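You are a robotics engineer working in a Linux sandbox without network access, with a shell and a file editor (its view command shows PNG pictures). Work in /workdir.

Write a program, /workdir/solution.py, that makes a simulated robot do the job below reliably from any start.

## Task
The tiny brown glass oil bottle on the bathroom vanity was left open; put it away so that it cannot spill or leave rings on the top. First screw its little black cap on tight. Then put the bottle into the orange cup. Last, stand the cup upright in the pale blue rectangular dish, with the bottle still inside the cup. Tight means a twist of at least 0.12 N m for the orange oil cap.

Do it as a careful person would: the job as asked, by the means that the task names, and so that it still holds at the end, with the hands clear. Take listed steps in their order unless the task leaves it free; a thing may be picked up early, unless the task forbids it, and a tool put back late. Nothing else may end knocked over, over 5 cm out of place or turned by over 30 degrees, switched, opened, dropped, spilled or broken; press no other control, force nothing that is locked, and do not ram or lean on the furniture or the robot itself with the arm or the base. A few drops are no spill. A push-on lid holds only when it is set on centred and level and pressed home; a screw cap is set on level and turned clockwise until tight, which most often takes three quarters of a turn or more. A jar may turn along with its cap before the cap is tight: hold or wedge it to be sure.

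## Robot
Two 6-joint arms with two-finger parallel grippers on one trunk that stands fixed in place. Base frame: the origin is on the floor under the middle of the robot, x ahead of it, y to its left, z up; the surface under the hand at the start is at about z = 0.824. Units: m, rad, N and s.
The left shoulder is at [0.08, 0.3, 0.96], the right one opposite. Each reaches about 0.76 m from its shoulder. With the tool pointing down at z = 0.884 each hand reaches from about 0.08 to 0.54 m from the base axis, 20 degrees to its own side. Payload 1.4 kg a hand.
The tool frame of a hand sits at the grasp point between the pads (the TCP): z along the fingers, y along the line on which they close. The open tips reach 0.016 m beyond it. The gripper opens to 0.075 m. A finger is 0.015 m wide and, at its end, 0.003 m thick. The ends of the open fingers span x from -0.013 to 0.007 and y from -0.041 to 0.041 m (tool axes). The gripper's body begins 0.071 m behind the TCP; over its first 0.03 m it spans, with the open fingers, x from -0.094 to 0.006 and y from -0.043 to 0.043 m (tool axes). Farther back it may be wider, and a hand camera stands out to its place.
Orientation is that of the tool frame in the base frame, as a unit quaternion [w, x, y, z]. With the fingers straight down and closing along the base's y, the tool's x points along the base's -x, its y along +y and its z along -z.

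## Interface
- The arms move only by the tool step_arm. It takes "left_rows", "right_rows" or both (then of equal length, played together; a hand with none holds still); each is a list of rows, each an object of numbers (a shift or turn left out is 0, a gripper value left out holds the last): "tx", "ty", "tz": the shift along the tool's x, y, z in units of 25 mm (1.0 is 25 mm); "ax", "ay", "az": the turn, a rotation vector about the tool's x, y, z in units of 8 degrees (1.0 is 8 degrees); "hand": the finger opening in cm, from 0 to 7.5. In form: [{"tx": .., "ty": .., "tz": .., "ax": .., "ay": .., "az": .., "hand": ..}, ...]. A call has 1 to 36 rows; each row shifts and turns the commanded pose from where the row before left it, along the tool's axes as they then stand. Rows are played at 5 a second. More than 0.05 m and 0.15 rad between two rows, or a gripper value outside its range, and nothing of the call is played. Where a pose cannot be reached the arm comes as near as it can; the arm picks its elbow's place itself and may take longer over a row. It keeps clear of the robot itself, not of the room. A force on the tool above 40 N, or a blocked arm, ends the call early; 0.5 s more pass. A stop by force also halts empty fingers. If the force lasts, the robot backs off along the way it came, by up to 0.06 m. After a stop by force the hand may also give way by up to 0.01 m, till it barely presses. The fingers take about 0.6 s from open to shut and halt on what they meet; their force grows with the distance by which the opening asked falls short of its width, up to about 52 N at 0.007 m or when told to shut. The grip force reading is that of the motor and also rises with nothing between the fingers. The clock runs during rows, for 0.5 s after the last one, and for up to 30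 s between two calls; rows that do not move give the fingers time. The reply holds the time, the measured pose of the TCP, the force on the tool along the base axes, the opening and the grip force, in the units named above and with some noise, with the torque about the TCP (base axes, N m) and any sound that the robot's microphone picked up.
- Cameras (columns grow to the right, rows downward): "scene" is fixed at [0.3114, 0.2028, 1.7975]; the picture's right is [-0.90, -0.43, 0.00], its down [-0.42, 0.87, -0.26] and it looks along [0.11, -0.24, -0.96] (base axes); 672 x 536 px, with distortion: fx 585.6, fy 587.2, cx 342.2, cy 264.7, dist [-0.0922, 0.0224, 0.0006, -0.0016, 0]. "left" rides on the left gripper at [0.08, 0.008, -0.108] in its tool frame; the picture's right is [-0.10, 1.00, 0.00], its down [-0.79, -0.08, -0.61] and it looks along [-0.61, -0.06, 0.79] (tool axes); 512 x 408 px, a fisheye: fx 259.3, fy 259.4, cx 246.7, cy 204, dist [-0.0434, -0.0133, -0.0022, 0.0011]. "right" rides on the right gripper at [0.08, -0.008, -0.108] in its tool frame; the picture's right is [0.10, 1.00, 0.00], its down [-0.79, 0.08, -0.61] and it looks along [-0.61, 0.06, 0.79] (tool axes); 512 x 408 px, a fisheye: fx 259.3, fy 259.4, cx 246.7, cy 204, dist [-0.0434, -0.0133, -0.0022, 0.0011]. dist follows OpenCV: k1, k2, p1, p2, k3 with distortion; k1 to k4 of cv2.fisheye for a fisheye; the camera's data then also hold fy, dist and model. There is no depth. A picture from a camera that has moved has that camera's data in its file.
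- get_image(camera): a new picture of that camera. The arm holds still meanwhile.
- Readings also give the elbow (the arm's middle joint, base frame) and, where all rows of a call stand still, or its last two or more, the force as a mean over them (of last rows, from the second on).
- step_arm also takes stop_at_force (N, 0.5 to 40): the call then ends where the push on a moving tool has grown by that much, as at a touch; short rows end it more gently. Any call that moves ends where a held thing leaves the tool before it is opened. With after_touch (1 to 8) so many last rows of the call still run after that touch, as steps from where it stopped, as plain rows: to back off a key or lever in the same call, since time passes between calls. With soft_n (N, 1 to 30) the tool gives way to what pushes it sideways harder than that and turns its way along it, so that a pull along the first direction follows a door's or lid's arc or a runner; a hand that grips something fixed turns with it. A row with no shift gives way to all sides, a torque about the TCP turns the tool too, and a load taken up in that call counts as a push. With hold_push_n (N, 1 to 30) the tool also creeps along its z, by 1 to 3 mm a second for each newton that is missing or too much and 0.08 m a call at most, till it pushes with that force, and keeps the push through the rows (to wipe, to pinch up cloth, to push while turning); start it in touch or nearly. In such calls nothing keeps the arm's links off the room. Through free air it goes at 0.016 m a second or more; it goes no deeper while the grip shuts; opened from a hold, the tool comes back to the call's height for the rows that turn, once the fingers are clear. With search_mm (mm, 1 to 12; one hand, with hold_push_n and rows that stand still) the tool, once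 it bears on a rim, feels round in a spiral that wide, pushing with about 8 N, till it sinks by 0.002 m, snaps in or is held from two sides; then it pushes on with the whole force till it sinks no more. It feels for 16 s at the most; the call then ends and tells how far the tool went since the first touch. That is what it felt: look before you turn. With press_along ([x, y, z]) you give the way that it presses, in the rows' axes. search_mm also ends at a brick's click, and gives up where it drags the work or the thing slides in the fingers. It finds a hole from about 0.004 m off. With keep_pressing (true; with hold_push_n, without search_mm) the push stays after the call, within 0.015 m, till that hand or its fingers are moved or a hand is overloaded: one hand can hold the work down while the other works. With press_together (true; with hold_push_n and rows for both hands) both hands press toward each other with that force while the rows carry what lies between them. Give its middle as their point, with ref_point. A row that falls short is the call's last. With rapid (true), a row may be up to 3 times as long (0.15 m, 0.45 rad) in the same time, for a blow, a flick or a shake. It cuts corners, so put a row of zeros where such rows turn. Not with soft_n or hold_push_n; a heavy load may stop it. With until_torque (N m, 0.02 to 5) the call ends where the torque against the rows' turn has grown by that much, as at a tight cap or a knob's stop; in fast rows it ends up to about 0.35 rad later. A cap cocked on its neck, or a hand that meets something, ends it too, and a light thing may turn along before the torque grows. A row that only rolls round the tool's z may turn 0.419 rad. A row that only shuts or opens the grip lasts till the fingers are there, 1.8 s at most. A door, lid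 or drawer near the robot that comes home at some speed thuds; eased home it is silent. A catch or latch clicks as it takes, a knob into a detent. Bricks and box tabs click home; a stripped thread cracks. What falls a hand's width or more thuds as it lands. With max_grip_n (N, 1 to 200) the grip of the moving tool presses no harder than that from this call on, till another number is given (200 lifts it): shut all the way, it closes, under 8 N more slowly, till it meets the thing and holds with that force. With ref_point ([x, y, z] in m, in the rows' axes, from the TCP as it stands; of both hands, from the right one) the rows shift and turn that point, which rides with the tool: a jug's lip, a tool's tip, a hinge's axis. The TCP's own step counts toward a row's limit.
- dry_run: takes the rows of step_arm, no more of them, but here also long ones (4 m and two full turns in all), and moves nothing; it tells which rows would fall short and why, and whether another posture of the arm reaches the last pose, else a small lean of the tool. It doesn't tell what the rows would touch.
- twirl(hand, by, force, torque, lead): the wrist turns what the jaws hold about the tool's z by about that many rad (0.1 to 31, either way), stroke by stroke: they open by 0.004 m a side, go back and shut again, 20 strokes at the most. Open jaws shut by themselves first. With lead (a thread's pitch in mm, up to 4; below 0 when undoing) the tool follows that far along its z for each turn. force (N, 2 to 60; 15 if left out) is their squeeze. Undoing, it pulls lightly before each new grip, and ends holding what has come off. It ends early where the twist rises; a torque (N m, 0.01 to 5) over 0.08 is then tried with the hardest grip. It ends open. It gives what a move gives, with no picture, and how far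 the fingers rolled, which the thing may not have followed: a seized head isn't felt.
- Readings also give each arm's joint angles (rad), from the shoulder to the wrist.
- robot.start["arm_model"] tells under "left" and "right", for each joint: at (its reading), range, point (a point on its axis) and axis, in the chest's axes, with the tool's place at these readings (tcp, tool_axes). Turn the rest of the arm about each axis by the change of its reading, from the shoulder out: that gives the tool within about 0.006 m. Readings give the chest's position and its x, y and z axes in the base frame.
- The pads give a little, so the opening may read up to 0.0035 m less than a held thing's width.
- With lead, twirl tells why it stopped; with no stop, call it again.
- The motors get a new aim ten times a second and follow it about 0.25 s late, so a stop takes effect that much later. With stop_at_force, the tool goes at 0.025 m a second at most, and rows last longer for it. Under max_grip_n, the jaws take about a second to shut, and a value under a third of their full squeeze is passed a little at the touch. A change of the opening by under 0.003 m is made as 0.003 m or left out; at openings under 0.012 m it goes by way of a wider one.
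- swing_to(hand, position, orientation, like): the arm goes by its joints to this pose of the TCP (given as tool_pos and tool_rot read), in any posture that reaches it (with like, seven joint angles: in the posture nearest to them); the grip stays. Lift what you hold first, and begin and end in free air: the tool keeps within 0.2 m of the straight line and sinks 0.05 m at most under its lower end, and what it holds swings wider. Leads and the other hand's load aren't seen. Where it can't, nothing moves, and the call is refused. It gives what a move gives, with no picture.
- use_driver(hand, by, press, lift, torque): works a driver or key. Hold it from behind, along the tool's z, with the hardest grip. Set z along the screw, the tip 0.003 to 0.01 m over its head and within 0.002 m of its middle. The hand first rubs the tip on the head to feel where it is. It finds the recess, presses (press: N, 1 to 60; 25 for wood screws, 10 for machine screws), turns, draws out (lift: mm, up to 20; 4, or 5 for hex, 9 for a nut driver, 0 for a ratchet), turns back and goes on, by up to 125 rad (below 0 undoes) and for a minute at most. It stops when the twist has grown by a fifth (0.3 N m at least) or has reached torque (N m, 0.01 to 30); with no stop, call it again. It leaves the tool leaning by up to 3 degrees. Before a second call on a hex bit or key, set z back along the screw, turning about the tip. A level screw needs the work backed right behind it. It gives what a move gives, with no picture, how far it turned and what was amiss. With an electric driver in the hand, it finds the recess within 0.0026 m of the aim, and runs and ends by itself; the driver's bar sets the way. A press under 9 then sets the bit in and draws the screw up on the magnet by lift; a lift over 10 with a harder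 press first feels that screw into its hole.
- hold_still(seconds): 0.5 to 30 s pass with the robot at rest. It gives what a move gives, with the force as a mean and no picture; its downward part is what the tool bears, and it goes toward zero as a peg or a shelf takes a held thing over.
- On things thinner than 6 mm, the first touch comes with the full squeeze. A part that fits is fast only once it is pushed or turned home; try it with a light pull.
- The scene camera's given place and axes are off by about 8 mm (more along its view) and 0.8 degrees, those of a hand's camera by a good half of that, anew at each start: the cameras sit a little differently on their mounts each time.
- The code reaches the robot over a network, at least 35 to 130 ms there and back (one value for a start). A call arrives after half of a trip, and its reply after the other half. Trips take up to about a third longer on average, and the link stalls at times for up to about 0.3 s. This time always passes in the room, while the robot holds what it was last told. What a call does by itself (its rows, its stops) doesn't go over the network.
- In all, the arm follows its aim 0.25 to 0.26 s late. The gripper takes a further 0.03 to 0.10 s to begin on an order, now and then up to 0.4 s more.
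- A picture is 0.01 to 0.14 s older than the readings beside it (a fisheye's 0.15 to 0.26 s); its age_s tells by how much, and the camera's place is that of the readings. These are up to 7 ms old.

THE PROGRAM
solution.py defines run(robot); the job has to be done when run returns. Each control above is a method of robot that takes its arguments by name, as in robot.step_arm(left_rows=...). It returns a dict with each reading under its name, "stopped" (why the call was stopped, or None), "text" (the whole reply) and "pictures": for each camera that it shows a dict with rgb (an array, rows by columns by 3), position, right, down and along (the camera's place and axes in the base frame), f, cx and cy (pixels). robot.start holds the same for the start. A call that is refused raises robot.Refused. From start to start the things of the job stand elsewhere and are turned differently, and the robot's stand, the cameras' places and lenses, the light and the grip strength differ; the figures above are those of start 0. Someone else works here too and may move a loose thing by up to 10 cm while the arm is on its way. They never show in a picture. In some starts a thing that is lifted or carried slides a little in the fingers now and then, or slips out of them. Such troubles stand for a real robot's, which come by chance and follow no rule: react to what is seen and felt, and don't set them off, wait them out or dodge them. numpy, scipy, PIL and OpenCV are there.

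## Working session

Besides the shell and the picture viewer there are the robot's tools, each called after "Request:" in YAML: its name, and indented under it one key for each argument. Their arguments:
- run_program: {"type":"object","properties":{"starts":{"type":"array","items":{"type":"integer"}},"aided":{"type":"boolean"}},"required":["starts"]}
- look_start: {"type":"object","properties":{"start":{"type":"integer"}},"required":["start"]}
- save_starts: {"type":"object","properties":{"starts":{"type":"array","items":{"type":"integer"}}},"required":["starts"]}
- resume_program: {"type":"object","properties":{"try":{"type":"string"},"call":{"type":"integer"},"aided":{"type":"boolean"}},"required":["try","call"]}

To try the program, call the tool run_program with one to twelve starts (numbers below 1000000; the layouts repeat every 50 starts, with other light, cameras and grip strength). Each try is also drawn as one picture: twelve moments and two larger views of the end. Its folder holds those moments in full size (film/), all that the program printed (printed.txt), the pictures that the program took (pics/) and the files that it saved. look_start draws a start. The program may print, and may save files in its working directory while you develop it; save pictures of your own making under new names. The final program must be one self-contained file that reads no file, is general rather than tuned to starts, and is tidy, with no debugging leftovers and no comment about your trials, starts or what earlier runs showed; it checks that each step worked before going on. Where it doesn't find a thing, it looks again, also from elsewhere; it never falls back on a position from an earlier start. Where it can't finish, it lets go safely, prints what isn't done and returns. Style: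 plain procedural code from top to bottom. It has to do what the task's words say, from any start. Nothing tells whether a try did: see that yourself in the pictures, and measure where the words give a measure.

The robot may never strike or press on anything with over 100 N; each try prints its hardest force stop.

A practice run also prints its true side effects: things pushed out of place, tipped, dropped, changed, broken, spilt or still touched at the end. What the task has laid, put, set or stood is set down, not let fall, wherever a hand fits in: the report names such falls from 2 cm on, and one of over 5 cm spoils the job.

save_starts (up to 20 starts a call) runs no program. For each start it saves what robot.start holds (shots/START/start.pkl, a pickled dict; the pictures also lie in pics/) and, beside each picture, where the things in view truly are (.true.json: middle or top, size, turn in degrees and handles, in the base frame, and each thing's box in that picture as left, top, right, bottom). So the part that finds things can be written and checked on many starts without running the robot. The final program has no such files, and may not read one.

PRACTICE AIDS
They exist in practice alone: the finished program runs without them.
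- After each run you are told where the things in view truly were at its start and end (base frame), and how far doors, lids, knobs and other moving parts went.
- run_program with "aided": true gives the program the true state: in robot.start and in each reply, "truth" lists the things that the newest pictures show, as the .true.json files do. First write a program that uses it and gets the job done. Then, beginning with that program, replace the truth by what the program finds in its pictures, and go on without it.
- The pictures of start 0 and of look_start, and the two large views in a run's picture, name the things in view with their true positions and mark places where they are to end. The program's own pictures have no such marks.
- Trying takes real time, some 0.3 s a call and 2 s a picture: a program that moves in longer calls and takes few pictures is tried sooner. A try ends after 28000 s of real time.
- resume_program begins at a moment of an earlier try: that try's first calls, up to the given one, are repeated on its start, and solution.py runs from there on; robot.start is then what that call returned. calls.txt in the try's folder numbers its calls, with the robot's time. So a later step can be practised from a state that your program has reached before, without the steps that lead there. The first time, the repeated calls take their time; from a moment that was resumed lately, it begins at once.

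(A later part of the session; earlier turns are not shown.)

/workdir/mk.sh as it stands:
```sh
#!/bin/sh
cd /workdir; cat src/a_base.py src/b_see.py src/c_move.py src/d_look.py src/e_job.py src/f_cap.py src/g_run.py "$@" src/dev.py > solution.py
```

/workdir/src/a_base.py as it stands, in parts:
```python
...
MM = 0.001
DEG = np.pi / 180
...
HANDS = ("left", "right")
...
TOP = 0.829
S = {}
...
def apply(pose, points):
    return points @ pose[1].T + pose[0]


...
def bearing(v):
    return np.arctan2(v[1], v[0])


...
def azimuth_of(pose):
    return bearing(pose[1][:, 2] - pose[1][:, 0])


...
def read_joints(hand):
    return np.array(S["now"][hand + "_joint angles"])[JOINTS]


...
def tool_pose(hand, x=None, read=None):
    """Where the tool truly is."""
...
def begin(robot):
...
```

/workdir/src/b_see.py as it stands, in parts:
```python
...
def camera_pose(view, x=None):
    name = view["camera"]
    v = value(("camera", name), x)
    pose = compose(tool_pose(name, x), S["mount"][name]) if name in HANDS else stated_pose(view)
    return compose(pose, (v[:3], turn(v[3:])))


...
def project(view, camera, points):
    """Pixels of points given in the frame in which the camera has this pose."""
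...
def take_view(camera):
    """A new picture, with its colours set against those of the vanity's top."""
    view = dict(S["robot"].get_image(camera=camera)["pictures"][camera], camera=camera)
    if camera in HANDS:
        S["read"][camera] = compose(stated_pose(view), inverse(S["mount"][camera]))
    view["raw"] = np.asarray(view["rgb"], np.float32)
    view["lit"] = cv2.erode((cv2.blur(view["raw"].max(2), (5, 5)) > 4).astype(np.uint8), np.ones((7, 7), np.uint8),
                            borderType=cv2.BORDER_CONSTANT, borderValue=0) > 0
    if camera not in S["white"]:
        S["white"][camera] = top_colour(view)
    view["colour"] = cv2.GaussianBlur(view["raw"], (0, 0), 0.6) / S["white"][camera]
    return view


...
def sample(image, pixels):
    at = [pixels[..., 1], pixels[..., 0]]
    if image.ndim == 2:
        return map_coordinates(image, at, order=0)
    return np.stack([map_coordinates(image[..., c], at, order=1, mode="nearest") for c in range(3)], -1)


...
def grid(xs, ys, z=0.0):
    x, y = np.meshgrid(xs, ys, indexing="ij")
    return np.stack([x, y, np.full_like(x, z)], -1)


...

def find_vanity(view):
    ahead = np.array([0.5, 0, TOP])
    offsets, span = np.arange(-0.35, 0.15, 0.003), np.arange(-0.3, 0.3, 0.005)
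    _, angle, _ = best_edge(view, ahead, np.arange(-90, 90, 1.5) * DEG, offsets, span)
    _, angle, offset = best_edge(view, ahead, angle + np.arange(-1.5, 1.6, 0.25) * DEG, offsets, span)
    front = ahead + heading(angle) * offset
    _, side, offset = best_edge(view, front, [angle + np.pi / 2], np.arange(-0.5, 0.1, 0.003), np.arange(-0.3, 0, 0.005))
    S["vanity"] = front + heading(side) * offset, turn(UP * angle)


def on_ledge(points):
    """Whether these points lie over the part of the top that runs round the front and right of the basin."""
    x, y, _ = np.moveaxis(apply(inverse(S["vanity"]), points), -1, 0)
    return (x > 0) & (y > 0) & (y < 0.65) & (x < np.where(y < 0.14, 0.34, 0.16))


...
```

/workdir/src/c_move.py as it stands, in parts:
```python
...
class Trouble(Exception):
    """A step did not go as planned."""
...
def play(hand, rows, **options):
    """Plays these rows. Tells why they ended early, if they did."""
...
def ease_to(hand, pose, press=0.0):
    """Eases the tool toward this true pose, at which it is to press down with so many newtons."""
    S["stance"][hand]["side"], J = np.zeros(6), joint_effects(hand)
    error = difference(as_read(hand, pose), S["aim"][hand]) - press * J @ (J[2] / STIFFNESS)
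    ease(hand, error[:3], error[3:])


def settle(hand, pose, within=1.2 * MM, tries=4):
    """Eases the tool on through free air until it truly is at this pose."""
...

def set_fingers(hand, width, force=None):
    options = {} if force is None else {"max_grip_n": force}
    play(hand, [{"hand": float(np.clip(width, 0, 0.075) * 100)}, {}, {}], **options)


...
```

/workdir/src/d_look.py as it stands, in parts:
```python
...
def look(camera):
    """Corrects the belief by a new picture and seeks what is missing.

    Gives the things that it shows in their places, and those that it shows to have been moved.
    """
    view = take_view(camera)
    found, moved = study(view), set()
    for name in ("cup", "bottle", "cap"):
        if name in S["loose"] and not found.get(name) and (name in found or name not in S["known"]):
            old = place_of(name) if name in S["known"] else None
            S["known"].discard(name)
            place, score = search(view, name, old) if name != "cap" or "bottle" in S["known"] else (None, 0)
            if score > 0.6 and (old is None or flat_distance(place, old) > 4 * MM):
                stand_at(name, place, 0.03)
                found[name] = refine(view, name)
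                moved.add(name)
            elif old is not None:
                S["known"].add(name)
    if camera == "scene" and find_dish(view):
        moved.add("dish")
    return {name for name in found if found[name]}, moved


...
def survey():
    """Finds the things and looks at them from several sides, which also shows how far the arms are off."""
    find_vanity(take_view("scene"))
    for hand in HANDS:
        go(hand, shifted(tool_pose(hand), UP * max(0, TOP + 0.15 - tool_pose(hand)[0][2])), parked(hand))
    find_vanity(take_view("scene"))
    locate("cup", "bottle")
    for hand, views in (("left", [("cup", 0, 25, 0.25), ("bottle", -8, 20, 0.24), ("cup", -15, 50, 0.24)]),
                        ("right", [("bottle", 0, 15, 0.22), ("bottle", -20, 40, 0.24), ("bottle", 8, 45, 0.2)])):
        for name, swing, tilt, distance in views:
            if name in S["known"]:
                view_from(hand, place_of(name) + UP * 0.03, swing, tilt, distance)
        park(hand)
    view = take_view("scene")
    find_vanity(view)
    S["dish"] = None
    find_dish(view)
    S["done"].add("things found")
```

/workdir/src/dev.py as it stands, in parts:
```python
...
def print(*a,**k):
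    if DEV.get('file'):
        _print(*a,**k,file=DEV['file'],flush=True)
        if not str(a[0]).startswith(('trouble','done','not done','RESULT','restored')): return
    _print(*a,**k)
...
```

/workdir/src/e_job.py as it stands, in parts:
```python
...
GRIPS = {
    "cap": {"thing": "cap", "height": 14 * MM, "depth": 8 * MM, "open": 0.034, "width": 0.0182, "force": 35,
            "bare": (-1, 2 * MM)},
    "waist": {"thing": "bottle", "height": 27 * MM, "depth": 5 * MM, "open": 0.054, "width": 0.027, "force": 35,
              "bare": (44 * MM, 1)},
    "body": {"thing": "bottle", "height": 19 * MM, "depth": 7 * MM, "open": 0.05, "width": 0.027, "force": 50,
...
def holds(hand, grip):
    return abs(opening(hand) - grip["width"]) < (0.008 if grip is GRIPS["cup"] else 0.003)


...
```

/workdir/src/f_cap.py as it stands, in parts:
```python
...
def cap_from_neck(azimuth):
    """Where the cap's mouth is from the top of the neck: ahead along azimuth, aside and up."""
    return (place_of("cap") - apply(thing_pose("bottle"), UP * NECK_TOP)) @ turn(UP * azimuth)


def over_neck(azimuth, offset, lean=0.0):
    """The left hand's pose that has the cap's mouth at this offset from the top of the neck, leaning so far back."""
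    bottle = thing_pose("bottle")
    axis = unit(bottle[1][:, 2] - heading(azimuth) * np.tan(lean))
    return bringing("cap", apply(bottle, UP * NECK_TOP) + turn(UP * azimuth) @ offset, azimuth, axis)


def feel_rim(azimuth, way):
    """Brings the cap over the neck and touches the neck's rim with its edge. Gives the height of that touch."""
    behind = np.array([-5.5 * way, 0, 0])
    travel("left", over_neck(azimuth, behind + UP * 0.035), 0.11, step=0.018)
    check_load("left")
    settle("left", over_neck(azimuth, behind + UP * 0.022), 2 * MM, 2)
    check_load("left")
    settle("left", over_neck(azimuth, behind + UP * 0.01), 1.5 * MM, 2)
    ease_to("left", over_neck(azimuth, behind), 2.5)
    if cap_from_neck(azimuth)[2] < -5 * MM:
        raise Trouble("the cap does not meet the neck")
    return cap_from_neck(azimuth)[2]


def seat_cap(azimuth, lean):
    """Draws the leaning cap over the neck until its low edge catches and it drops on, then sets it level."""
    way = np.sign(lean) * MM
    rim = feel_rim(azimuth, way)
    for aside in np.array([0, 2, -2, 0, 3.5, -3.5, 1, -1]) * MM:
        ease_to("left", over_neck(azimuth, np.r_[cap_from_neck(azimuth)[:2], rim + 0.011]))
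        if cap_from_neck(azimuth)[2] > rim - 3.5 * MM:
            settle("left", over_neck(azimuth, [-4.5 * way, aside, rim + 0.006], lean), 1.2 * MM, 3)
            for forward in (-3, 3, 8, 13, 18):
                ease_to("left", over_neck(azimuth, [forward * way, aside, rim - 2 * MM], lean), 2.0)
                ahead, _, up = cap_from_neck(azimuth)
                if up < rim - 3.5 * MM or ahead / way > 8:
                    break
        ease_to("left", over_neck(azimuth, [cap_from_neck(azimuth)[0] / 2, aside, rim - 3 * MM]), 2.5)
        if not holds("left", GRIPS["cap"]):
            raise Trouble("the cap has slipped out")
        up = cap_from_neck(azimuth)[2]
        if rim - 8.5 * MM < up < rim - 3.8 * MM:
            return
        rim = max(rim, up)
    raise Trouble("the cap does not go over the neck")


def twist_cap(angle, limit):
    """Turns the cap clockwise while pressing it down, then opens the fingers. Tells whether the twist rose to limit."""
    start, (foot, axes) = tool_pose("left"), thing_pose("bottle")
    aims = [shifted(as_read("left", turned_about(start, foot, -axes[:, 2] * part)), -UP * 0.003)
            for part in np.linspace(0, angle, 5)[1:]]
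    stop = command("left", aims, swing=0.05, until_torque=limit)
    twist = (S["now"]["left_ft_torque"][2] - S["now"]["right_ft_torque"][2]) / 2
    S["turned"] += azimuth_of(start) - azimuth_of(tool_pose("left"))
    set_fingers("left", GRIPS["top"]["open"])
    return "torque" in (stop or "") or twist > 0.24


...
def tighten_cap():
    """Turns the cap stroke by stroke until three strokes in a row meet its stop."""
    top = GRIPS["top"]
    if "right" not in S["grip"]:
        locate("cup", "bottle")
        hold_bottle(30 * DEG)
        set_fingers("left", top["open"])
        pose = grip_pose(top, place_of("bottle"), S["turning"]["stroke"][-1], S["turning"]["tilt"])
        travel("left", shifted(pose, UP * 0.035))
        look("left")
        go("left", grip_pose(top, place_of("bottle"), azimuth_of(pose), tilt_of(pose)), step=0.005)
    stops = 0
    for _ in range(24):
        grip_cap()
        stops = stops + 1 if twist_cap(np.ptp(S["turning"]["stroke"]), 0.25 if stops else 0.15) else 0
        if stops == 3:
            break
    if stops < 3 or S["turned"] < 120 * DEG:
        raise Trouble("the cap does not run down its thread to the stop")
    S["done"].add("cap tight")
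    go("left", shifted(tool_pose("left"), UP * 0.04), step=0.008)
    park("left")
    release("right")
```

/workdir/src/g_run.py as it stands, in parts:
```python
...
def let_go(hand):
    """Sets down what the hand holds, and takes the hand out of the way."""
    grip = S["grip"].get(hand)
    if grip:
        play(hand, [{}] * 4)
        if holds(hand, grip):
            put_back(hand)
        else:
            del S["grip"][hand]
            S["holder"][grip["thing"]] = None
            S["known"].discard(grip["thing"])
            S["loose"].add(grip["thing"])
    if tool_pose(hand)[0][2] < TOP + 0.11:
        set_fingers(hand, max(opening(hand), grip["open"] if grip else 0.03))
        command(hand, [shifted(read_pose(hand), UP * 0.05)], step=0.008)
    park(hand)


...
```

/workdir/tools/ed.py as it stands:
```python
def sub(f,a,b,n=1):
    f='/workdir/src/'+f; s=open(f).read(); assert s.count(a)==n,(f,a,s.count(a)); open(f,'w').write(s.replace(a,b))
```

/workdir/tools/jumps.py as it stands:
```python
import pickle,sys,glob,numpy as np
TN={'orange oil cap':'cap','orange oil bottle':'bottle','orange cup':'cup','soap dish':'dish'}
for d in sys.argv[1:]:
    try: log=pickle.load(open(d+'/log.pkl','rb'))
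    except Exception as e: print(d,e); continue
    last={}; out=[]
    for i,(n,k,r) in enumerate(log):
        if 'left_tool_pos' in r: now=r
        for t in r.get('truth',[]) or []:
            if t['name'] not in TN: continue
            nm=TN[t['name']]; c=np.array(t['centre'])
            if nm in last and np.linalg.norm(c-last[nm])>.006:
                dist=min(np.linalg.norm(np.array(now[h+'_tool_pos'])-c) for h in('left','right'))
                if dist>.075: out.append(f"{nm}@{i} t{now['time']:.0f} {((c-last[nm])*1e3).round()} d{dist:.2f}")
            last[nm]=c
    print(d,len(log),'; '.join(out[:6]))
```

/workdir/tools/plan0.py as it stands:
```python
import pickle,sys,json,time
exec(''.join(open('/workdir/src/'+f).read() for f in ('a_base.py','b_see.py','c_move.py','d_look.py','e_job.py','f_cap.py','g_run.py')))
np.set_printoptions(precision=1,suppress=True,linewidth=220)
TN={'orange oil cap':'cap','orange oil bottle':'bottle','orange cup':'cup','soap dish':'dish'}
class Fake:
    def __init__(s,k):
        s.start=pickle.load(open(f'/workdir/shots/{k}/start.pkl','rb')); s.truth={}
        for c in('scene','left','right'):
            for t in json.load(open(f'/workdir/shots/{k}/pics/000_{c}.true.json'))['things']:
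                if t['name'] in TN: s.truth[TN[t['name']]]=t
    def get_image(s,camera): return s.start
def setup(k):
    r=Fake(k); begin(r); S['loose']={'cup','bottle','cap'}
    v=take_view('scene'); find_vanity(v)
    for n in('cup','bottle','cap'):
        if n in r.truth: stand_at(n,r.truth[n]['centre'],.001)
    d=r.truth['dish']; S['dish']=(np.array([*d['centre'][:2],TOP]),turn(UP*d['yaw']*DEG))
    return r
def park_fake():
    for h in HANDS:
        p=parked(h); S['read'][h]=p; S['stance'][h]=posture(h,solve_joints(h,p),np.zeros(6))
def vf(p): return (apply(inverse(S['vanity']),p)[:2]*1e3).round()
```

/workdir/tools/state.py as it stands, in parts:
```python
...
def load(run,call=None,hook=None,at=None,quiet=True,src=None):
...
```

```bash
cd /workdir; python3 - <<'E'
import sys; sys.path.insert(0,'tools')
from ed import sub
# vanity
sub('b_see.py','''def find_vanity(view):
    ahead = np.array([0.5, 0, TOP])''','''def find_vanity(view):
    """Finds the two edges that face the robot: the front one, which runs off to the left, and the right one."""
    ahead = np.array([0.5, 0, TOP])''')
sub('b_see.py','np.arange(-90, 90, 1.5) * DEG','np.arange(-80, 5, 1.5) * DEG')
sub('d_look.py','''    find_vanity(take_view("scene"))
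    for hand in HANDS:''','''    for hand in HANDS:''')
# rest before pictures
sub('c_move.py','''def set_fingers(''','''def come_to_rest(hand):
    for _ in range(5):
        before = read_joints(hand)
        play(hand, [{}])
        if np.abs(read_joints(hand) - before).max() < 0.004:
            break


def set_fingers(''')
sub('d_look.py','''    view = take_view(camera)
    found, moved''','''    if camera in HANDS:
        come_to_rest(camera)
    view = take_view(camera)
    found, moved''')
sub('g_run.py','play(hand, [{}] * 4)','come_to_rest(hand)')
# seating
s=open('src/f_cap.py').read()
a=s.index('def seat_cap'); b=s.index('def twist_cap')
s=s[:a]+'''def comes_off(azimuth, rim):
    """Lifts the cap lightly from the neck. If the thread has taken it, it is pressed down again."""
    ease_to("left", over_neck(azimuth, np.r_[cap_from_neck(azimuth)[:2], rim + 0.011]))
    if cap_from_neck(azimuth)[2] > rim + 0.003:
        return True
    ease_to("left", over_neck(azimuth, np.r_[cap_from_neck(azimuth)[:2], rim - 0.003]), 3.0)
    return False


def hook_on(azimuth, lean, aside, rim):
    """Draws the leaning cap over the neck until its low edge catches, and rights it. Tells whether it has dropped on."""
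    way, caught = np.sign(lean) * MM, rim - 2.7 * MM
    settle("left", over_neck(azimuth, [-4.5 * way, aside, rim + 0.006], lean), 1.2 * MM, 3)
    for forward in range(-3, 19, 3):
        ease_to("left", over_neck(azimuth, [forward * way, aside, rim - 0.002], lean), 2.0)
        ahead, _, up = cap_from_neck(azimuth)
        if up < caught or ahead / way > 8:
            break
    for left_over in (lean, lean / 2):
        ease_to("left", over_neck(azimuth, [ahead - 2.5 * way, aside, rim - 0.003], left_over), 3.0)
    if not holds("left", GRIPS["cap"]):
        raise Trouble("the cap has slipped out")
    return rim - 9 * MM < cap_from_neck(azimuth)[2] < caught


def seat_cap(azimuth, lean):
    rim, asides = feel_rim(azimuth, np.sign(lean) * MM), [0, 2 * MM, -2 * MM]
    while comes_off(azimuth, rim):
        if not asides:
            raise Trouble("the cap does not go over the neck")
        if hook_on(azimuth, lean, asides.pop(0), rim):
            break


'''+s[b:]
open('src/f_cap.py','w').write(s)
sub('f_cap.py','if cap_from_neck(azimuth)[2] < -5 * MM:','if cap_from_neck(azimuth)[2] < -7 * MM:')
sub('f_cap.py','''    S["turned"] += azimuth_of(start) - azimuth_of(tool_pose("left"))
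    set_fingers("left", GRIPS["top"]["open"])
    return "torque" in (stop or "") or twist > 0.24''','''    stopped = "torque" in (stop or "") or twist > 0.24
    S["turned"] += 0 if stopped else azimuth_of(start) - azimuth_of(tool_pose("left"))
    set_fingers("left", GRIPS["top"]["open"])
    return stopped''')
sub('f_cap.py','''        stops = stops + 1 if twist_cap(np.ptp(S["turning"]["stroke"]), 0.25 if stops else 0.15) else 0
        if stops == 3:
            break
    if stops < 3 or S["turned"] < 120 * DEG:
''','''        stopped = twist_cap(np.ptp(S["turning"]["stroke"]), 0.25 if stops else 0.15)
        stops = stops + 1 if stopped and S["turned"] > 120 * DEG else 0
        if stops == 3:
            break
    else:
''')
E
cat > /tmp/v.py <<'E'
exec(open('/workdir/tools/plan0.py').read())
import glob
for d in sorted(glob.glob('/workdir/runs/021*')+glob.glob('/workdir/runs/017*')):
    log=pickle.load(open(d+'/log.pkl','rb'))
    pics=[r for n,k,r in log if n=='get_image' and k['camera']=='scene'][:3]
    class R:
        start=log[0][2]
        def get_image(s,camera): return s.p
    r=R(); begin(r); o=[]
    for p in pics[1:]:
        r.p=p; S['white']={}; find_vanity(take_view('scene')); o.append(f"{(S['vanity'][0][:2]*1e3).round()} {bearing(S['vanity'][1][:,0])/DEG:.1f}")
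    print(d[-12:],o)
o=[]
for k in range(30):
    setup(k); o.append(f"{k}:{(S['vanity'][0][:2]*1e3).round()} {bearing(S['vanity'][1][:,0])/DEG:.1f}")
print(' '.join(o))
E
python3 /tmp/v.py
```

```text
s/017_start0 ['[283. -92.] -44.7', '[283. -92.] -44.7']
s/017_start1 ['[262. -84.] -44.8', '[262. -84.] -44.8']
s/017_start2 ['[292. -55.] -44.5', '[292. -55.] -44.5']
s/017_start3 ['[336. -93.] -45.2', '[336. -93.] -45.2']
s/017_start4 ['[361. -59.] -45.0', '[361. -59.] -45.0']
s/017_start5 ['[303. -70.] -44.5', '[303. -70.] -44.5']
s/021_start1 ['[262. -84.] -44.8', '[262. -84.] -44.8']
/021_start10 ['[307. -70.] -44.2', '[307. -70.] -44.2']
/021_start11 ['[292. -64.] -46.0', '[292. -64.] -46.0']
/021_start13 ['[287. -69.] -45.2', '[287. -69.] -45.2']
/021_start14 ['[330. -95.] -45.8', '[330. -95.] -45.8']
s/021_start2 ['[292. -55.] -44.5', '[292. -55.] -44.5']
s/021_start4 ['[361. -59.] -45.0', '[361. -59.] -45.0']
s/021_start5 ['[303. -70.] -44.5', '[303. -70.] -44.5']
s/021_start6 ['[288. -47.] -46.0', '[288. -47.] -46.0']
s/021_start7 ['[308. -57.] -45.0', '[308. -57.] -45.0']
s/021_start8 ['[306. -52.] -44.7', '[306. -52.] -44.7']
s/021_start9 ['[290. -51.] -43.7', '[290. -51.] -43.7']
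0:[281. -94.] -44.7 1:[260. -86.] -44.8 2:[292. -55.] -44.5 3:[336. -93.] -45.2 4:[361. -59.] -45.0 5:[307. -65.] -44.5 6:[288. -47.] -46.0 7:[310. -55.] -45.0 8:[302. -56.] -44.7 9:[290. -49.] -44.2 10:[307. -70.] -44.5 11:[292. -64.] -46.0 12:[296. -83.] -45.0 13:[289. -67.] -45.2 14:[330. -95.] -45.8 15:[307. -48.] -44.5 16:[301. -78.] -44.0 17:[304. -74.] -45.0 18:[291. -66.] -45.0 19:[284. -64.] -46.0 20:[289. -67.] -45.2 21:[ 294. -162.] -44.2 22:[294. -65.] -44.7 23:[284. -52.] -45.8 24:[290. -52.] -44.8 25:[313. -51.] -44.2 26:[367. -65.] -45.2 27:[304. -62.] -44.8 28:[302. -67.] -45.2 29:[ 290. -142.] -43.7
```

```bash
cd /workdir; cat > /tmp/v2.py <<'E'
exec(open('/workdir/tools/plan0.py').read())
ims=[]
for k in (21,29,10):
    r=setup(k); v=take_view('scene')
    g=grid(np.arange(-.15,.55,.0016),np.arange(-.25,.9,.0016))
    im=sample(v['raw'],project(v,camera_pose(v),apply(S['vanity'],g)))
    led=on_ledge(apply(S['vanity'],g)).astype(np.uint8); e=led-cv2.erode(led,np.ones((3,3),np.uint8))
    im[e>0]=(0,255,0); ims.append(im[::-1,::-1,::-1])
cv2.imwrite('/workdir/view/m.png',np.vstack(ims))
E
python3 /tmp/v2.py
```

```text
[ WARN:0@0.895] global loadsave.cpp:1063 imwrite_ Unsupported depth image for selected encoder is fallbacked to CV_8U.
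```

View /workdir/view/m.png

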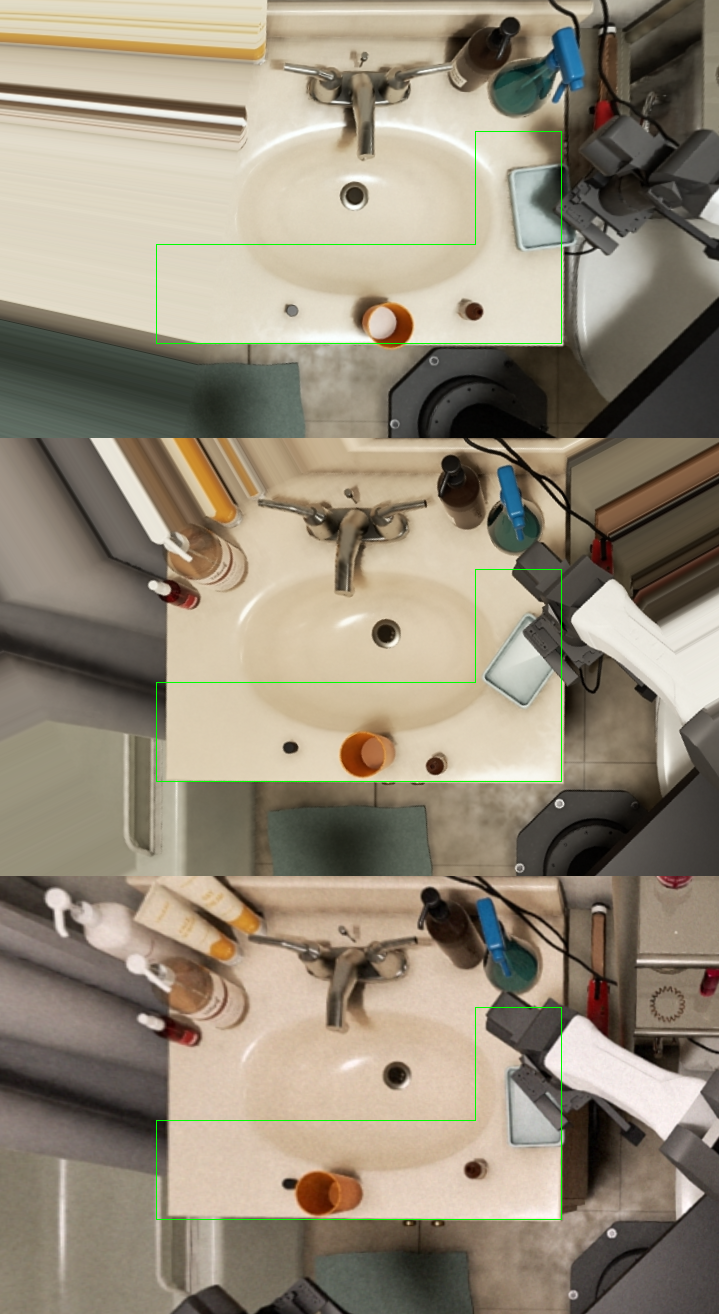

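```bash
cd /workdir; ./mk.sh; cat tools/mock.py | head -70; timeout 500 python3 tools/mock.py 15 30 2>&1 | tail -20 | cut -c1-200
```

```text
"""python tools/mock.py A B : runs the whole job on layouts A..B with perfect motion and sight; tests planning and code paths."""
exec(open('/workdir/tools/plan0.py').read())
import traceback
M={}
class Mock(Fake):
    class Refused(Exception): pass
    def step_arm(s,**k):
        hand='left' if 'left_rows' in k else 'right'; r=dict(S['now'],stopped=None,text=''); p=M['cmd'][hand]; M['calls']+=1; M['t']+=.5+.2*len(k[hand+'_rows'])
        for w in k[hand+'_rows']:
            t=np.array([w.get(a,0) for a in('tx','ty','tz')])*.025; a=np.array([w.get(a,0) for a in('ax','ay','az')])*8*DEG
            assert np.linalg.norm(t)<=.05 and np.linalg.norm(a)<=.15
            p=p[0]+p[1]@t,p[1]@turn(a)
            if 'hand' in w:
                wd=w['hand']/100
                if wd==0: wd=M['want']
                r[hand+'_width']=wd
        M['cmd'][hand]=p
        if 'until_torque' in k and S['turned']>350*DEG: r['stopped']='torque'; p=M['cmd'][hand]=read_pose(hand)
        g=S['grip'].get(hand)
        if g:
            foot=compose(tool_pose(hand,None,p),local_pose(g['thing']))[0]; floor=TOP+(.006 if g in(GRIPS['top'],GRIPS['cup']) else 0)
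            if g is GRIPS['cap'] and flat_distance(foot,place_of('bottle'))<.03:
                M['n']=M.get('n',0)+(foot[2]<TOP+.06); floor=TOP+(.06 if M['n']<4 else .0545)
            p=shifted(p,UP*max(0,floor-foot[2]))
        q=solve_joints(hand,p,read_joints(hand))
        if q is None: q=solve_joints(hand,p)
        if q is None: print('   UNREACHABLE',hand); r['text']='out of reach'; M['cmd'][hand]=read_pose(hand); return r
        x,y,z,w=Rotation.from_matrix(p[1]).as_quat(); r[hand+'_tool_pos']=list(p[0]); r[hand+'_tool_rot']=[w,x,y,z]; r[hand+'_joint angles']=list(np.insert(q,2,0))
        return r
def look(camera): M['pics']+=1; return set(S['known']),set()
def bottle_shows_in_cup(v): return True
_grasp=grasp
def grasp(hand,grip,az,tilt):
    M['want']=grip['width']; M['log'].append(f"{hand[0]}:{[n for n in GRIPS if GRIPS[n] is grip][0]}/{tilt/DEG:.0f}"); _grasp(hand,grip,az,tilt); M['want']=.0182
_passable=passable
def passable(hand,path,care):
    o=_passable(hand,path,care)
    if o and hand in S['grip']: M['log'].append(f"[{max(p[0][2] for p in path)*1e3-path[-1][0][2]*1e3:.0f}{'v' if any(flat_distance(p[0],parked(hand)[0])<.001 for p in path) else ''}]")
    if o and care<1: M['log'].append(f"({hand[0]} care {care})")
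    return o
def survey():
    for h in HANDS: go(h,parked(h))
    S['done'].add('things found')
STEPS['things found']=survey
_begin=begin
for k in range(int(sys.argv[1]),int(sys.argv[2])):
    begin=_begin; r=setup(k); r.__class__=Mock; begin=lambda r:None; t=time.time()
    for h in HANDS: S['x'][S['slot']['sag',h]]=0
    M.clear(); M.update(cmd={h:read_pose(h) for h in HANDS},calls=0,t=0,pics=0,log=[])
    try: run(r)
    except Exception: traceback.print_exc()
    print(k,M['calls'],'calls',M['pics'],'pics %.0fs'%M['t'],' '.join(M['log']),f'{time.time()-t:.0f}s',flush=True)
done: the capped bottle stands in the cup, and the cup in the dish
20 115 calls 41 pics 264s r:waist/40 [0] r:body/88 l:cap/40 [15] l:top/25 [0] r:cup/45 [0] [0] 3s
done: the capped bottle stands in the cup, and the cup in the dish
21 145 calls 41 pics 298s r:waist/40 [0] r:body/88 l:cap/40 [15] (l care 0.8) l:top/30 [0] r:cup/45 [0] [0] 15s
done: the capped bottle stands in the cup, and the cup in the dish
22 117 calls 43 pics 269s l:waist/40 [0] r:body/88 l:cap/40 [15] l:top/30 [0] [0] l:cup/45 [0] [0] 6s
done: the capped bottle stands in the cup, and the cup in the dish
23 129 calls 51 pics 288s l:cup/45 [0] r:waist/40 [0] r:body/88 l:cap/40 [15] l:top/30 [0] [0] l:cup/45 [0] [0] 5s
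done: the capped bottle stands in the cup, and the cup in the dish
24 105 calls 36 pics 248s r:body/88 l:cap/55 [16] l:top/30 [0] [0] l:cup/45 [0] [0] 4s
done: the capped bottle stands in the cup, and the cup in the dish
25 105 calls 36 pics 245s r:body/88 l:cap/40 [15] l:top/25 [0] [0] l:cup/45 [0] [0] 3s
done: the capped bottle stands in the cup, and the cup in the dish
26 147 calls 43 pics 300s r:waist/40 [0] r:body/88 l:cap/55 [16] (l care 0.7) l:top/35 [0] [0] l:cup/45 [0] [0] 6s
done: the capped bottle stands in the cup, and the cup in the dish
27 105 calls 36 pics 246s r:body/88 l:cap/50 [16] l:top/30 [0] [0] l:cup/50 [0] [0] 4s
done: the capped bottle stands in the cup, and the cup in the dish
28 117 calls 44 pics 265s l:cup/45 [0] r:body/88 l:cap/40 [15] l:top/30 [0] [0] l:cup/45 [0] [0] 4s
done: the capped bottle stands in the cup, and the cup in the dish
29 113 calls 34 pics 248s r:body/88 l:cap/40 [15] (l care 0.7) l:top/35 [0] r:cup/45 [0] [0] 3s
```

Request:
run_program:
  starts: [6,9,10,65,66,67,68,69,70,71,73,79]
  aided: true

```text
start 6: the program ran to its end; ended at 483 s after 245 calls; force stops 0; side effects: none; picture: runs/022_start6/film.png
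truly, at the start (base frame, m): orange oil bottle middle [0.479, -0.008, 0.858], turned -96.0 degrees; orange cup middle [0.583, 0.16, 0.872], turned -162.0 degrees; soap dish middle [0.464, -0.147, 0.839], turned 108.0 degrees; curling iron switch middle [0.465, -0.312, 0.866], slid to 0.0 (shut 0.0, open 0.012); curling iron middle [0.508, -0.355, 0.843], turned -45.0 degrees; hair dryer cord middle [0.432, -0.401, 0.927]; coil hair tie middle [0.401, -0.394, 0.974], turned 35.0 degrees; curling iron clamp middle [0.542, -0.389, 0.861], turned to -0.0 degrees (shut 0.0, open 20.0); curling iron cord middle [0.525, -0.306, 0.719]; water spray trigger middle [0.607, -0.275, 0.96], turned to -0.0 degrees (shut 0.0, open 22.0); fuchsia lipstick middle [0.378, -0.449, 0.995], turned -45.0 degrees; glass ring dish middle [0.453, -0.445, 0.985], turned -45.0 degrees; water spray bottle middle [0.636, -0.291, 0.917], turned -120.0 degrees; fuchsia lipstick cap middle [0.378, -0.449, 1.02], turned -45.0 degrees; orange oil cap middle [0.643, 0.205, 0.837], turned -45.0 degrees; coil hair tie middle [0.393, -0.495, 0.974], turned -5.0 degrees
truly, at the end (base frame, m): orange oil bottle middle [0.465, -0.146, 0.867], turned -108.0 degrees; orange cup middle [0.46, -0.142, 0.877], turned 166.0 degrees; soap dish middle [0.464, -0.147, 0.839], turned 108.0 degrees; coil hair tie middle [0.401, -0.394, 0.974], turned 35.0 degrees; fuchsia lipstick middle [0.378, -0.449, 0.995], turned -45.0 degrees; fuchsia lipstick cap middle [0.378, -0.449, 1.02], turned -45.0 degrees; hair dryer cord middle [0.432, -0.401, 0.927]; curling iron switch middle [0.465, -0.312, 0.866], slid to 0.0 (shut 0.0, open 0.012); coil hair tie middle [0.393, -0.495, 0.974], turned -5.0 degrees; glass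 ring dish middle [0.453, -0.445, 0.985], turned -45.0 degrees; orange oil cap middle [0.465, -0.146, 0.896], turned -83.0 degrees; curling iron middle [0.508, -0.355, 0.843], turned -45.0 degrees; black claw clip middle [0.444, -0.535, 0.989], turned -30.0 degrees; black claw clip jaw middle [0.433, -0.554, 0.985], turned to -0.0 degrees (shut 0.0, open 45.0); hair dryer switch middle [0.2, -0.615, 1.021], slid to 0.0 (shut 0.0, open 0.018); coil hair tie middle [0.503, -0.503, 0.974], turned -45.0 degrees
truly, parts that move: curling iron switch slides from 0 (shut) to 12 (open) mm: 0 at the start, 0 to 0 on the way, 0 at the end; curling iron clamp turns from 0 (shut) to 20 (open) degrees: -0 at the start, -0 to -0 on the way, -0 at the end; water spray trigger turns from 0 (shut) to 22 (open) degrees: -0 at the start, -0 to -0 on the way, -0 at the end; toilet flush lever turns from 0 (shut) to 32 (open) degrees: -0 at the start, -0 to -0 on the way, -0 at the end; black claw clip jaw turns from 0 (shut) to 45 (open) degrees: -0 at the start, -0 to -0 on the way, -0 at the end; sink stopper slides from 0 (shut) to 6 (open) mm: 0 at the start, 0 to 0 on the way, 0 at the end; beard wash pump slides from 0 (shut) to 14 (open) mm: -0 at the start, -0 to -0 on the way, -0 at the end; cold sink handle turns from 0 (shut) to 70 (open) degrees: 0 at the start, 0 to 0 on the way, 0 at the end
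done: the capped bottle stands in the cup, and the cup in the dish

start 9: the program ran to its end; ended at 418 s after 207 calls; force stops 0; side effects: none; picture: runs/022_start9/film.png
truly, at the start (base frame, m): orange oil bottle middle [0.487, 0.098, 0.858], turned -126.0 degrees; orange cup middle [0.553, 0.134, 0.872], turned 44.0 degrees; soap dish middle [0.491, -0.143, 0.839], turned -44.0 degrees; curling iron middle [0.508, -0.355, 0.843], turned -45.0 degrees; hair dryer cord middle [0.432, -0.401, 0.927]; coil hair tie middle [0.401, -0.394, 0.974], turned 35.0 degrees; curling iron clamp middle [0.542, -0.389, 0.861], turned to -0.0 degrees (shut 0.0, open 20.0); curling iron cord middle [0.525, -0.306, 0.719]; water spray trigger middle [0.607, -0.275, 0.96], turned to -0.0 degrees (shut 0.0, open 22.0); fuchsia lipstick middle [0.378, -0.449, 0.995], turned -45.0 degrees; glass ring dish middle [0.453, -0.445, 0.985], turned -45.0 degrees; water spray bottle middle [0.636, -0.291, 0.917], turned -120.0 degrees; fuchsia lipstick cap middle [0.378, -0.449, 1.02], turned -45.0 degrees; orange oil cap middle [0.643, 0.205, 0.837], turned -45.0 degrees; toilet flush lever middle [0.439, -0.482, 0.728], turned to -0.0 degrees (shut 0.0, open 32.0); beard wash bottle middle [0.716, -0.26, 0.899], turned -155.0 degrees
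truly, at the end (base frame, m): orange oil bottle middle [0.495, -0.141, 0.867], turned 170.0 degrees; orange cup middle [0.494, -0.141, 0.877], turned 17.0 degrees; soap dish middle [0.491, -0.143, 0.839], turned -44.0 degrees; coil hair tie middle [0.401, -0.394, 0.974], turned 35.0 degrees; fuchsia lipstick middle [0.378, -0.449, 0.995], turned -45.0 degrees; fuchsia lipstick cap middle [0.378, -0.449, 1.02], turned -45.0 degrees; hair dryer cord middle [0.432, -0.401, 0.927]; curling iron switch middle [0.465, -0.312, 0.866], slid to 0.0 (shut 0.0, open 0.012); coil hair tie middle [0.393, -0.495, 0.974], turned -5.0 degrees; glass ring dish middle [0.453, -0.445, 0.985], turned -45.0 degrees; orange oil cap middle [0.495, -0.141, 0.896], turned -159.0 degrees; curling iron middle [0.508, -0.355, 0.843], turned -45.0 degrees; black claw clip middle [0.444, -0.535, 0.989], turned -30.0 degrees; black claw clip jaw middle [0.433, -0.554, 0.985], turned to -0.0 degrees (shut 0.0, open 45.0); hair dryer switch middle [0.2, -0.615, 1.021], slid to 0.0 (shut 0.0, open 0.018); coil hair tie middle [0.503, -0.503, 0.974], turned -45.0 degrees
truly, parts that move: curling iron clamp turns from 0 (shut) to 20 (open) degrees: -0 at the start, -0 to -0 on the way, -0 at the end; water spray trigger turns from 0 (shut) to 22 (open) degrees: -0 at the start, -0 to -0 on the way, -0 at the end; toilet flush lever turns from 0 (shut) to 32 (open) degrees: -0 at the start, -0 to -0 on the way, -0 at the end; beard wash pump slides from 0 (shut) to 14 (open) mm: -0 at the start, -0 to -0 on the way, -0 at the end; curling iron switch slides from 0 (shut) to 12 (open) mm: 0 at the start, 0 to 0 on the way, 0 at the end; sink stopper slides from 0 (shut) to 6 (open) mm: 0 at the start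, 0 to 0 on the way, 0 at the end; black claw clip jaw turns from 0 (shut) to 45 (open) degrees: -0 at the start, -0 to -0 on the way, -0 at the end; cold sink handle turns from 0 (shut) to 70 (open) degrees: 0 at the start, 0 to 0 on the way, 0 at the end
done: the capped bottle stands in the cup, and the cup in the dish

start 10: the program ran to its end; ended at 496 s after 255 calls; force stops 0; side effects: none; picture: runs/022_start10/film.png
truly, at the start (base frame, m): orange oil bottle middle [0.448, -0.025, 0.858], turned -117.0 degrees; orange cup middle [0.573, 0.156, 0.872], turned -83.0 degrees; soap dish middle [0.457, -0.164, 0.839], turned 138.0 degrees; curling iron middle [0.508, -0.355, 0.843], turned -45.0 degrees; hair dryer cord middle [0.432, -0.401, 0.927]; coil hair tie middle [0.401, -0.394, 0.974], turned 35.0 degrees; curling iron clamp middle [0.542, -0.389, 0.861], turned to -0.0 degrees (shut 0.0, open 20.0); curling iron cord middle [0.525, -0.306, 0.719]; water spray trigger middle [0.607, -0.275, 0.96], turned to -0.0 degrees (shut 0.0, open 22.0); fuchsia lipstick middle [0.378, -0.449, 0.995], turned -45.0 degrees; glass ring dish middle [0.453, -0.445, 0.985], turned -45.0 degrees; water spray bottle middle [0.636, -0.291, 0.917], turned -120.0 degrees; fuchsia lipstick cap middle [0.378, -0.449, 1.02], turned -45.0 degrees; orange oil cap middle [0.643, 0.205, 0.837], turned -45.0 degrees; coil hair tie middle [0.393, -0.495, 0.974], turned -5.0 degrees; toilet flush lever middle [0.439, -0.482, 0.728], turned to -0.0 degrees (shut 0.0, open 32.0)
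truly, at the end (base frame, m): orange oil bottle middle [0.467, -0.173, 0.867], turned -137.0 degrees; orange cup middle [0.46, -0.166, 0.877], turned -120.0 degrees; soap dish middle [0.457, -0.164, 0.839], turned 138.0 degrees; coil hair tie middle [0.401, -0.394, 0.974], turned 35.0 degrees; fuchsia lipstick middle [0.378, -0.449, 0.995], turned -45.0 degrees; fuchsia lipstick cap middle [0.378, -0.449, 1.02], turned -45.0 degrees; hair dryer cord middle [0.432, -0.401, 0.927]; curling iron switch middle [0.465, -0.312, 0.866], slid to 0.0 (shut 0.0, open 0.012); coil hair tie middle [0.393, -0.495, 0.974], turned -5.0 degrees; glass ring dish middle [0.453, -0.445, 0.985], turned -45.0 degrees; orange oil cap middle [0.467, -0.173, 0.896], turned -106.0 degrees; curling iron middle [0.508, -0.355, 0.843], turned -45.0 degrees; black claw clip middle [0.444, -0.535, 0.989], turned -30.0 degrees; black claw clip jaw middle [0.433, -0.554, 0.985], turned to -0.0 degrees (shut 0.0, open 45.0); hair dryer switch middle [0.2, -0.615, 1.021], slid to 0.0 (shut 0.0, open 0.018); coil hair tie middle [0.503, -0.503, 0.974], turned -45.0 degrees
truly, parts that move: curling iron clamp turns from 0 (shut) to 20 (open) degrees: -0 at the start, -0 to -0 on the way, -0 at the end; water spray trigger turns from 0 (shut) to 22 (open) degrees: -0 at the start, -0 to -0 on the way, -0 at the end; toilet flush lever turns from 0 (shut) to 32 (open) degrees: -0 at the start, -0 to -0 on the way, -0 at the end; perfume spray button slides from 0 (shut) to 5 (open) mm: -0 at the start, -0 to -0 on the way, -0 at the end; curling iron switch slides from 0 (shut) to 12 (open) mm: 0 at the start, 0 to 0 on the way, 0 at the end; black claw clip jaw turns from 0 (shut) to 45 (open) degrees: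 -0 at the start, -0 to -0 on the way, -0 at the end; beard wash pump slides from 0 (shut) to 14 (open) mm: -0 at the start, -0 to -0 on the way, -0 at the end; sink stopper slides from 0 (shut) to 6 (open) mm: 0 at the start, 0 to 0 on the way, 0 at the end
done: the capped bottle stands in the cup, and the cup in the dish

start 65: the program ran to its end; ended at 396 s after 211 calls; force stops 0; side effects: none; picture: runs/022_start65/film.png
truly, at the start (base frame, m): orange oil bottle middle [0.409, -0.007, 0.858], turned 116.0 degrees; orange cup middle [0.493, 0.093, 0.872], turned -37.0 degrees; soap dish middle [0.441, -0.137, 0.839], turned 129.0 degrees; curling iron middle [0.508, -0.355, 0.843], turned -45.0 degrees; hair dryer cord middle [0.432, -0.401, 0.927]; coil hair tie middle [0.401, -0.394, 0.974], turned 35.0 degrees; curling iron clamp middle [0.542, -0.389, 0.861], turned to -0.0 degrees (shut 0.0, open 20.0); curling iron cord middle [0.525, -0.306, 0.719]; water spray trigger middle [0.607, -0.275, 0.96], turned to -0.0 degrees (shut 0.0, open 22.0); fuchsia lipstick middle [0.378, -0.449, 0.995], turned -45.0 degrees; glass ring dish middle [0.453, -0.445, 0.985], turned -45.0 degrees; water spray bottle middle [0.636, -0.291, 0.917], turned -120.0 degrees; fuchsia lipstick cap middle [0.378, -0.449, 1.02], turned -45.0 degrees; orange oil cap middle [0.643, 0.205, 0.837], turned -45.0 degrees; coil hair tie middle [0.393, -0.495, 0.974], turned -5.0 degrees; toilet flush lever middle [0.439, -0.482, 0.728], turned to -0.0 degrees (shut 0.0, open 32.0)
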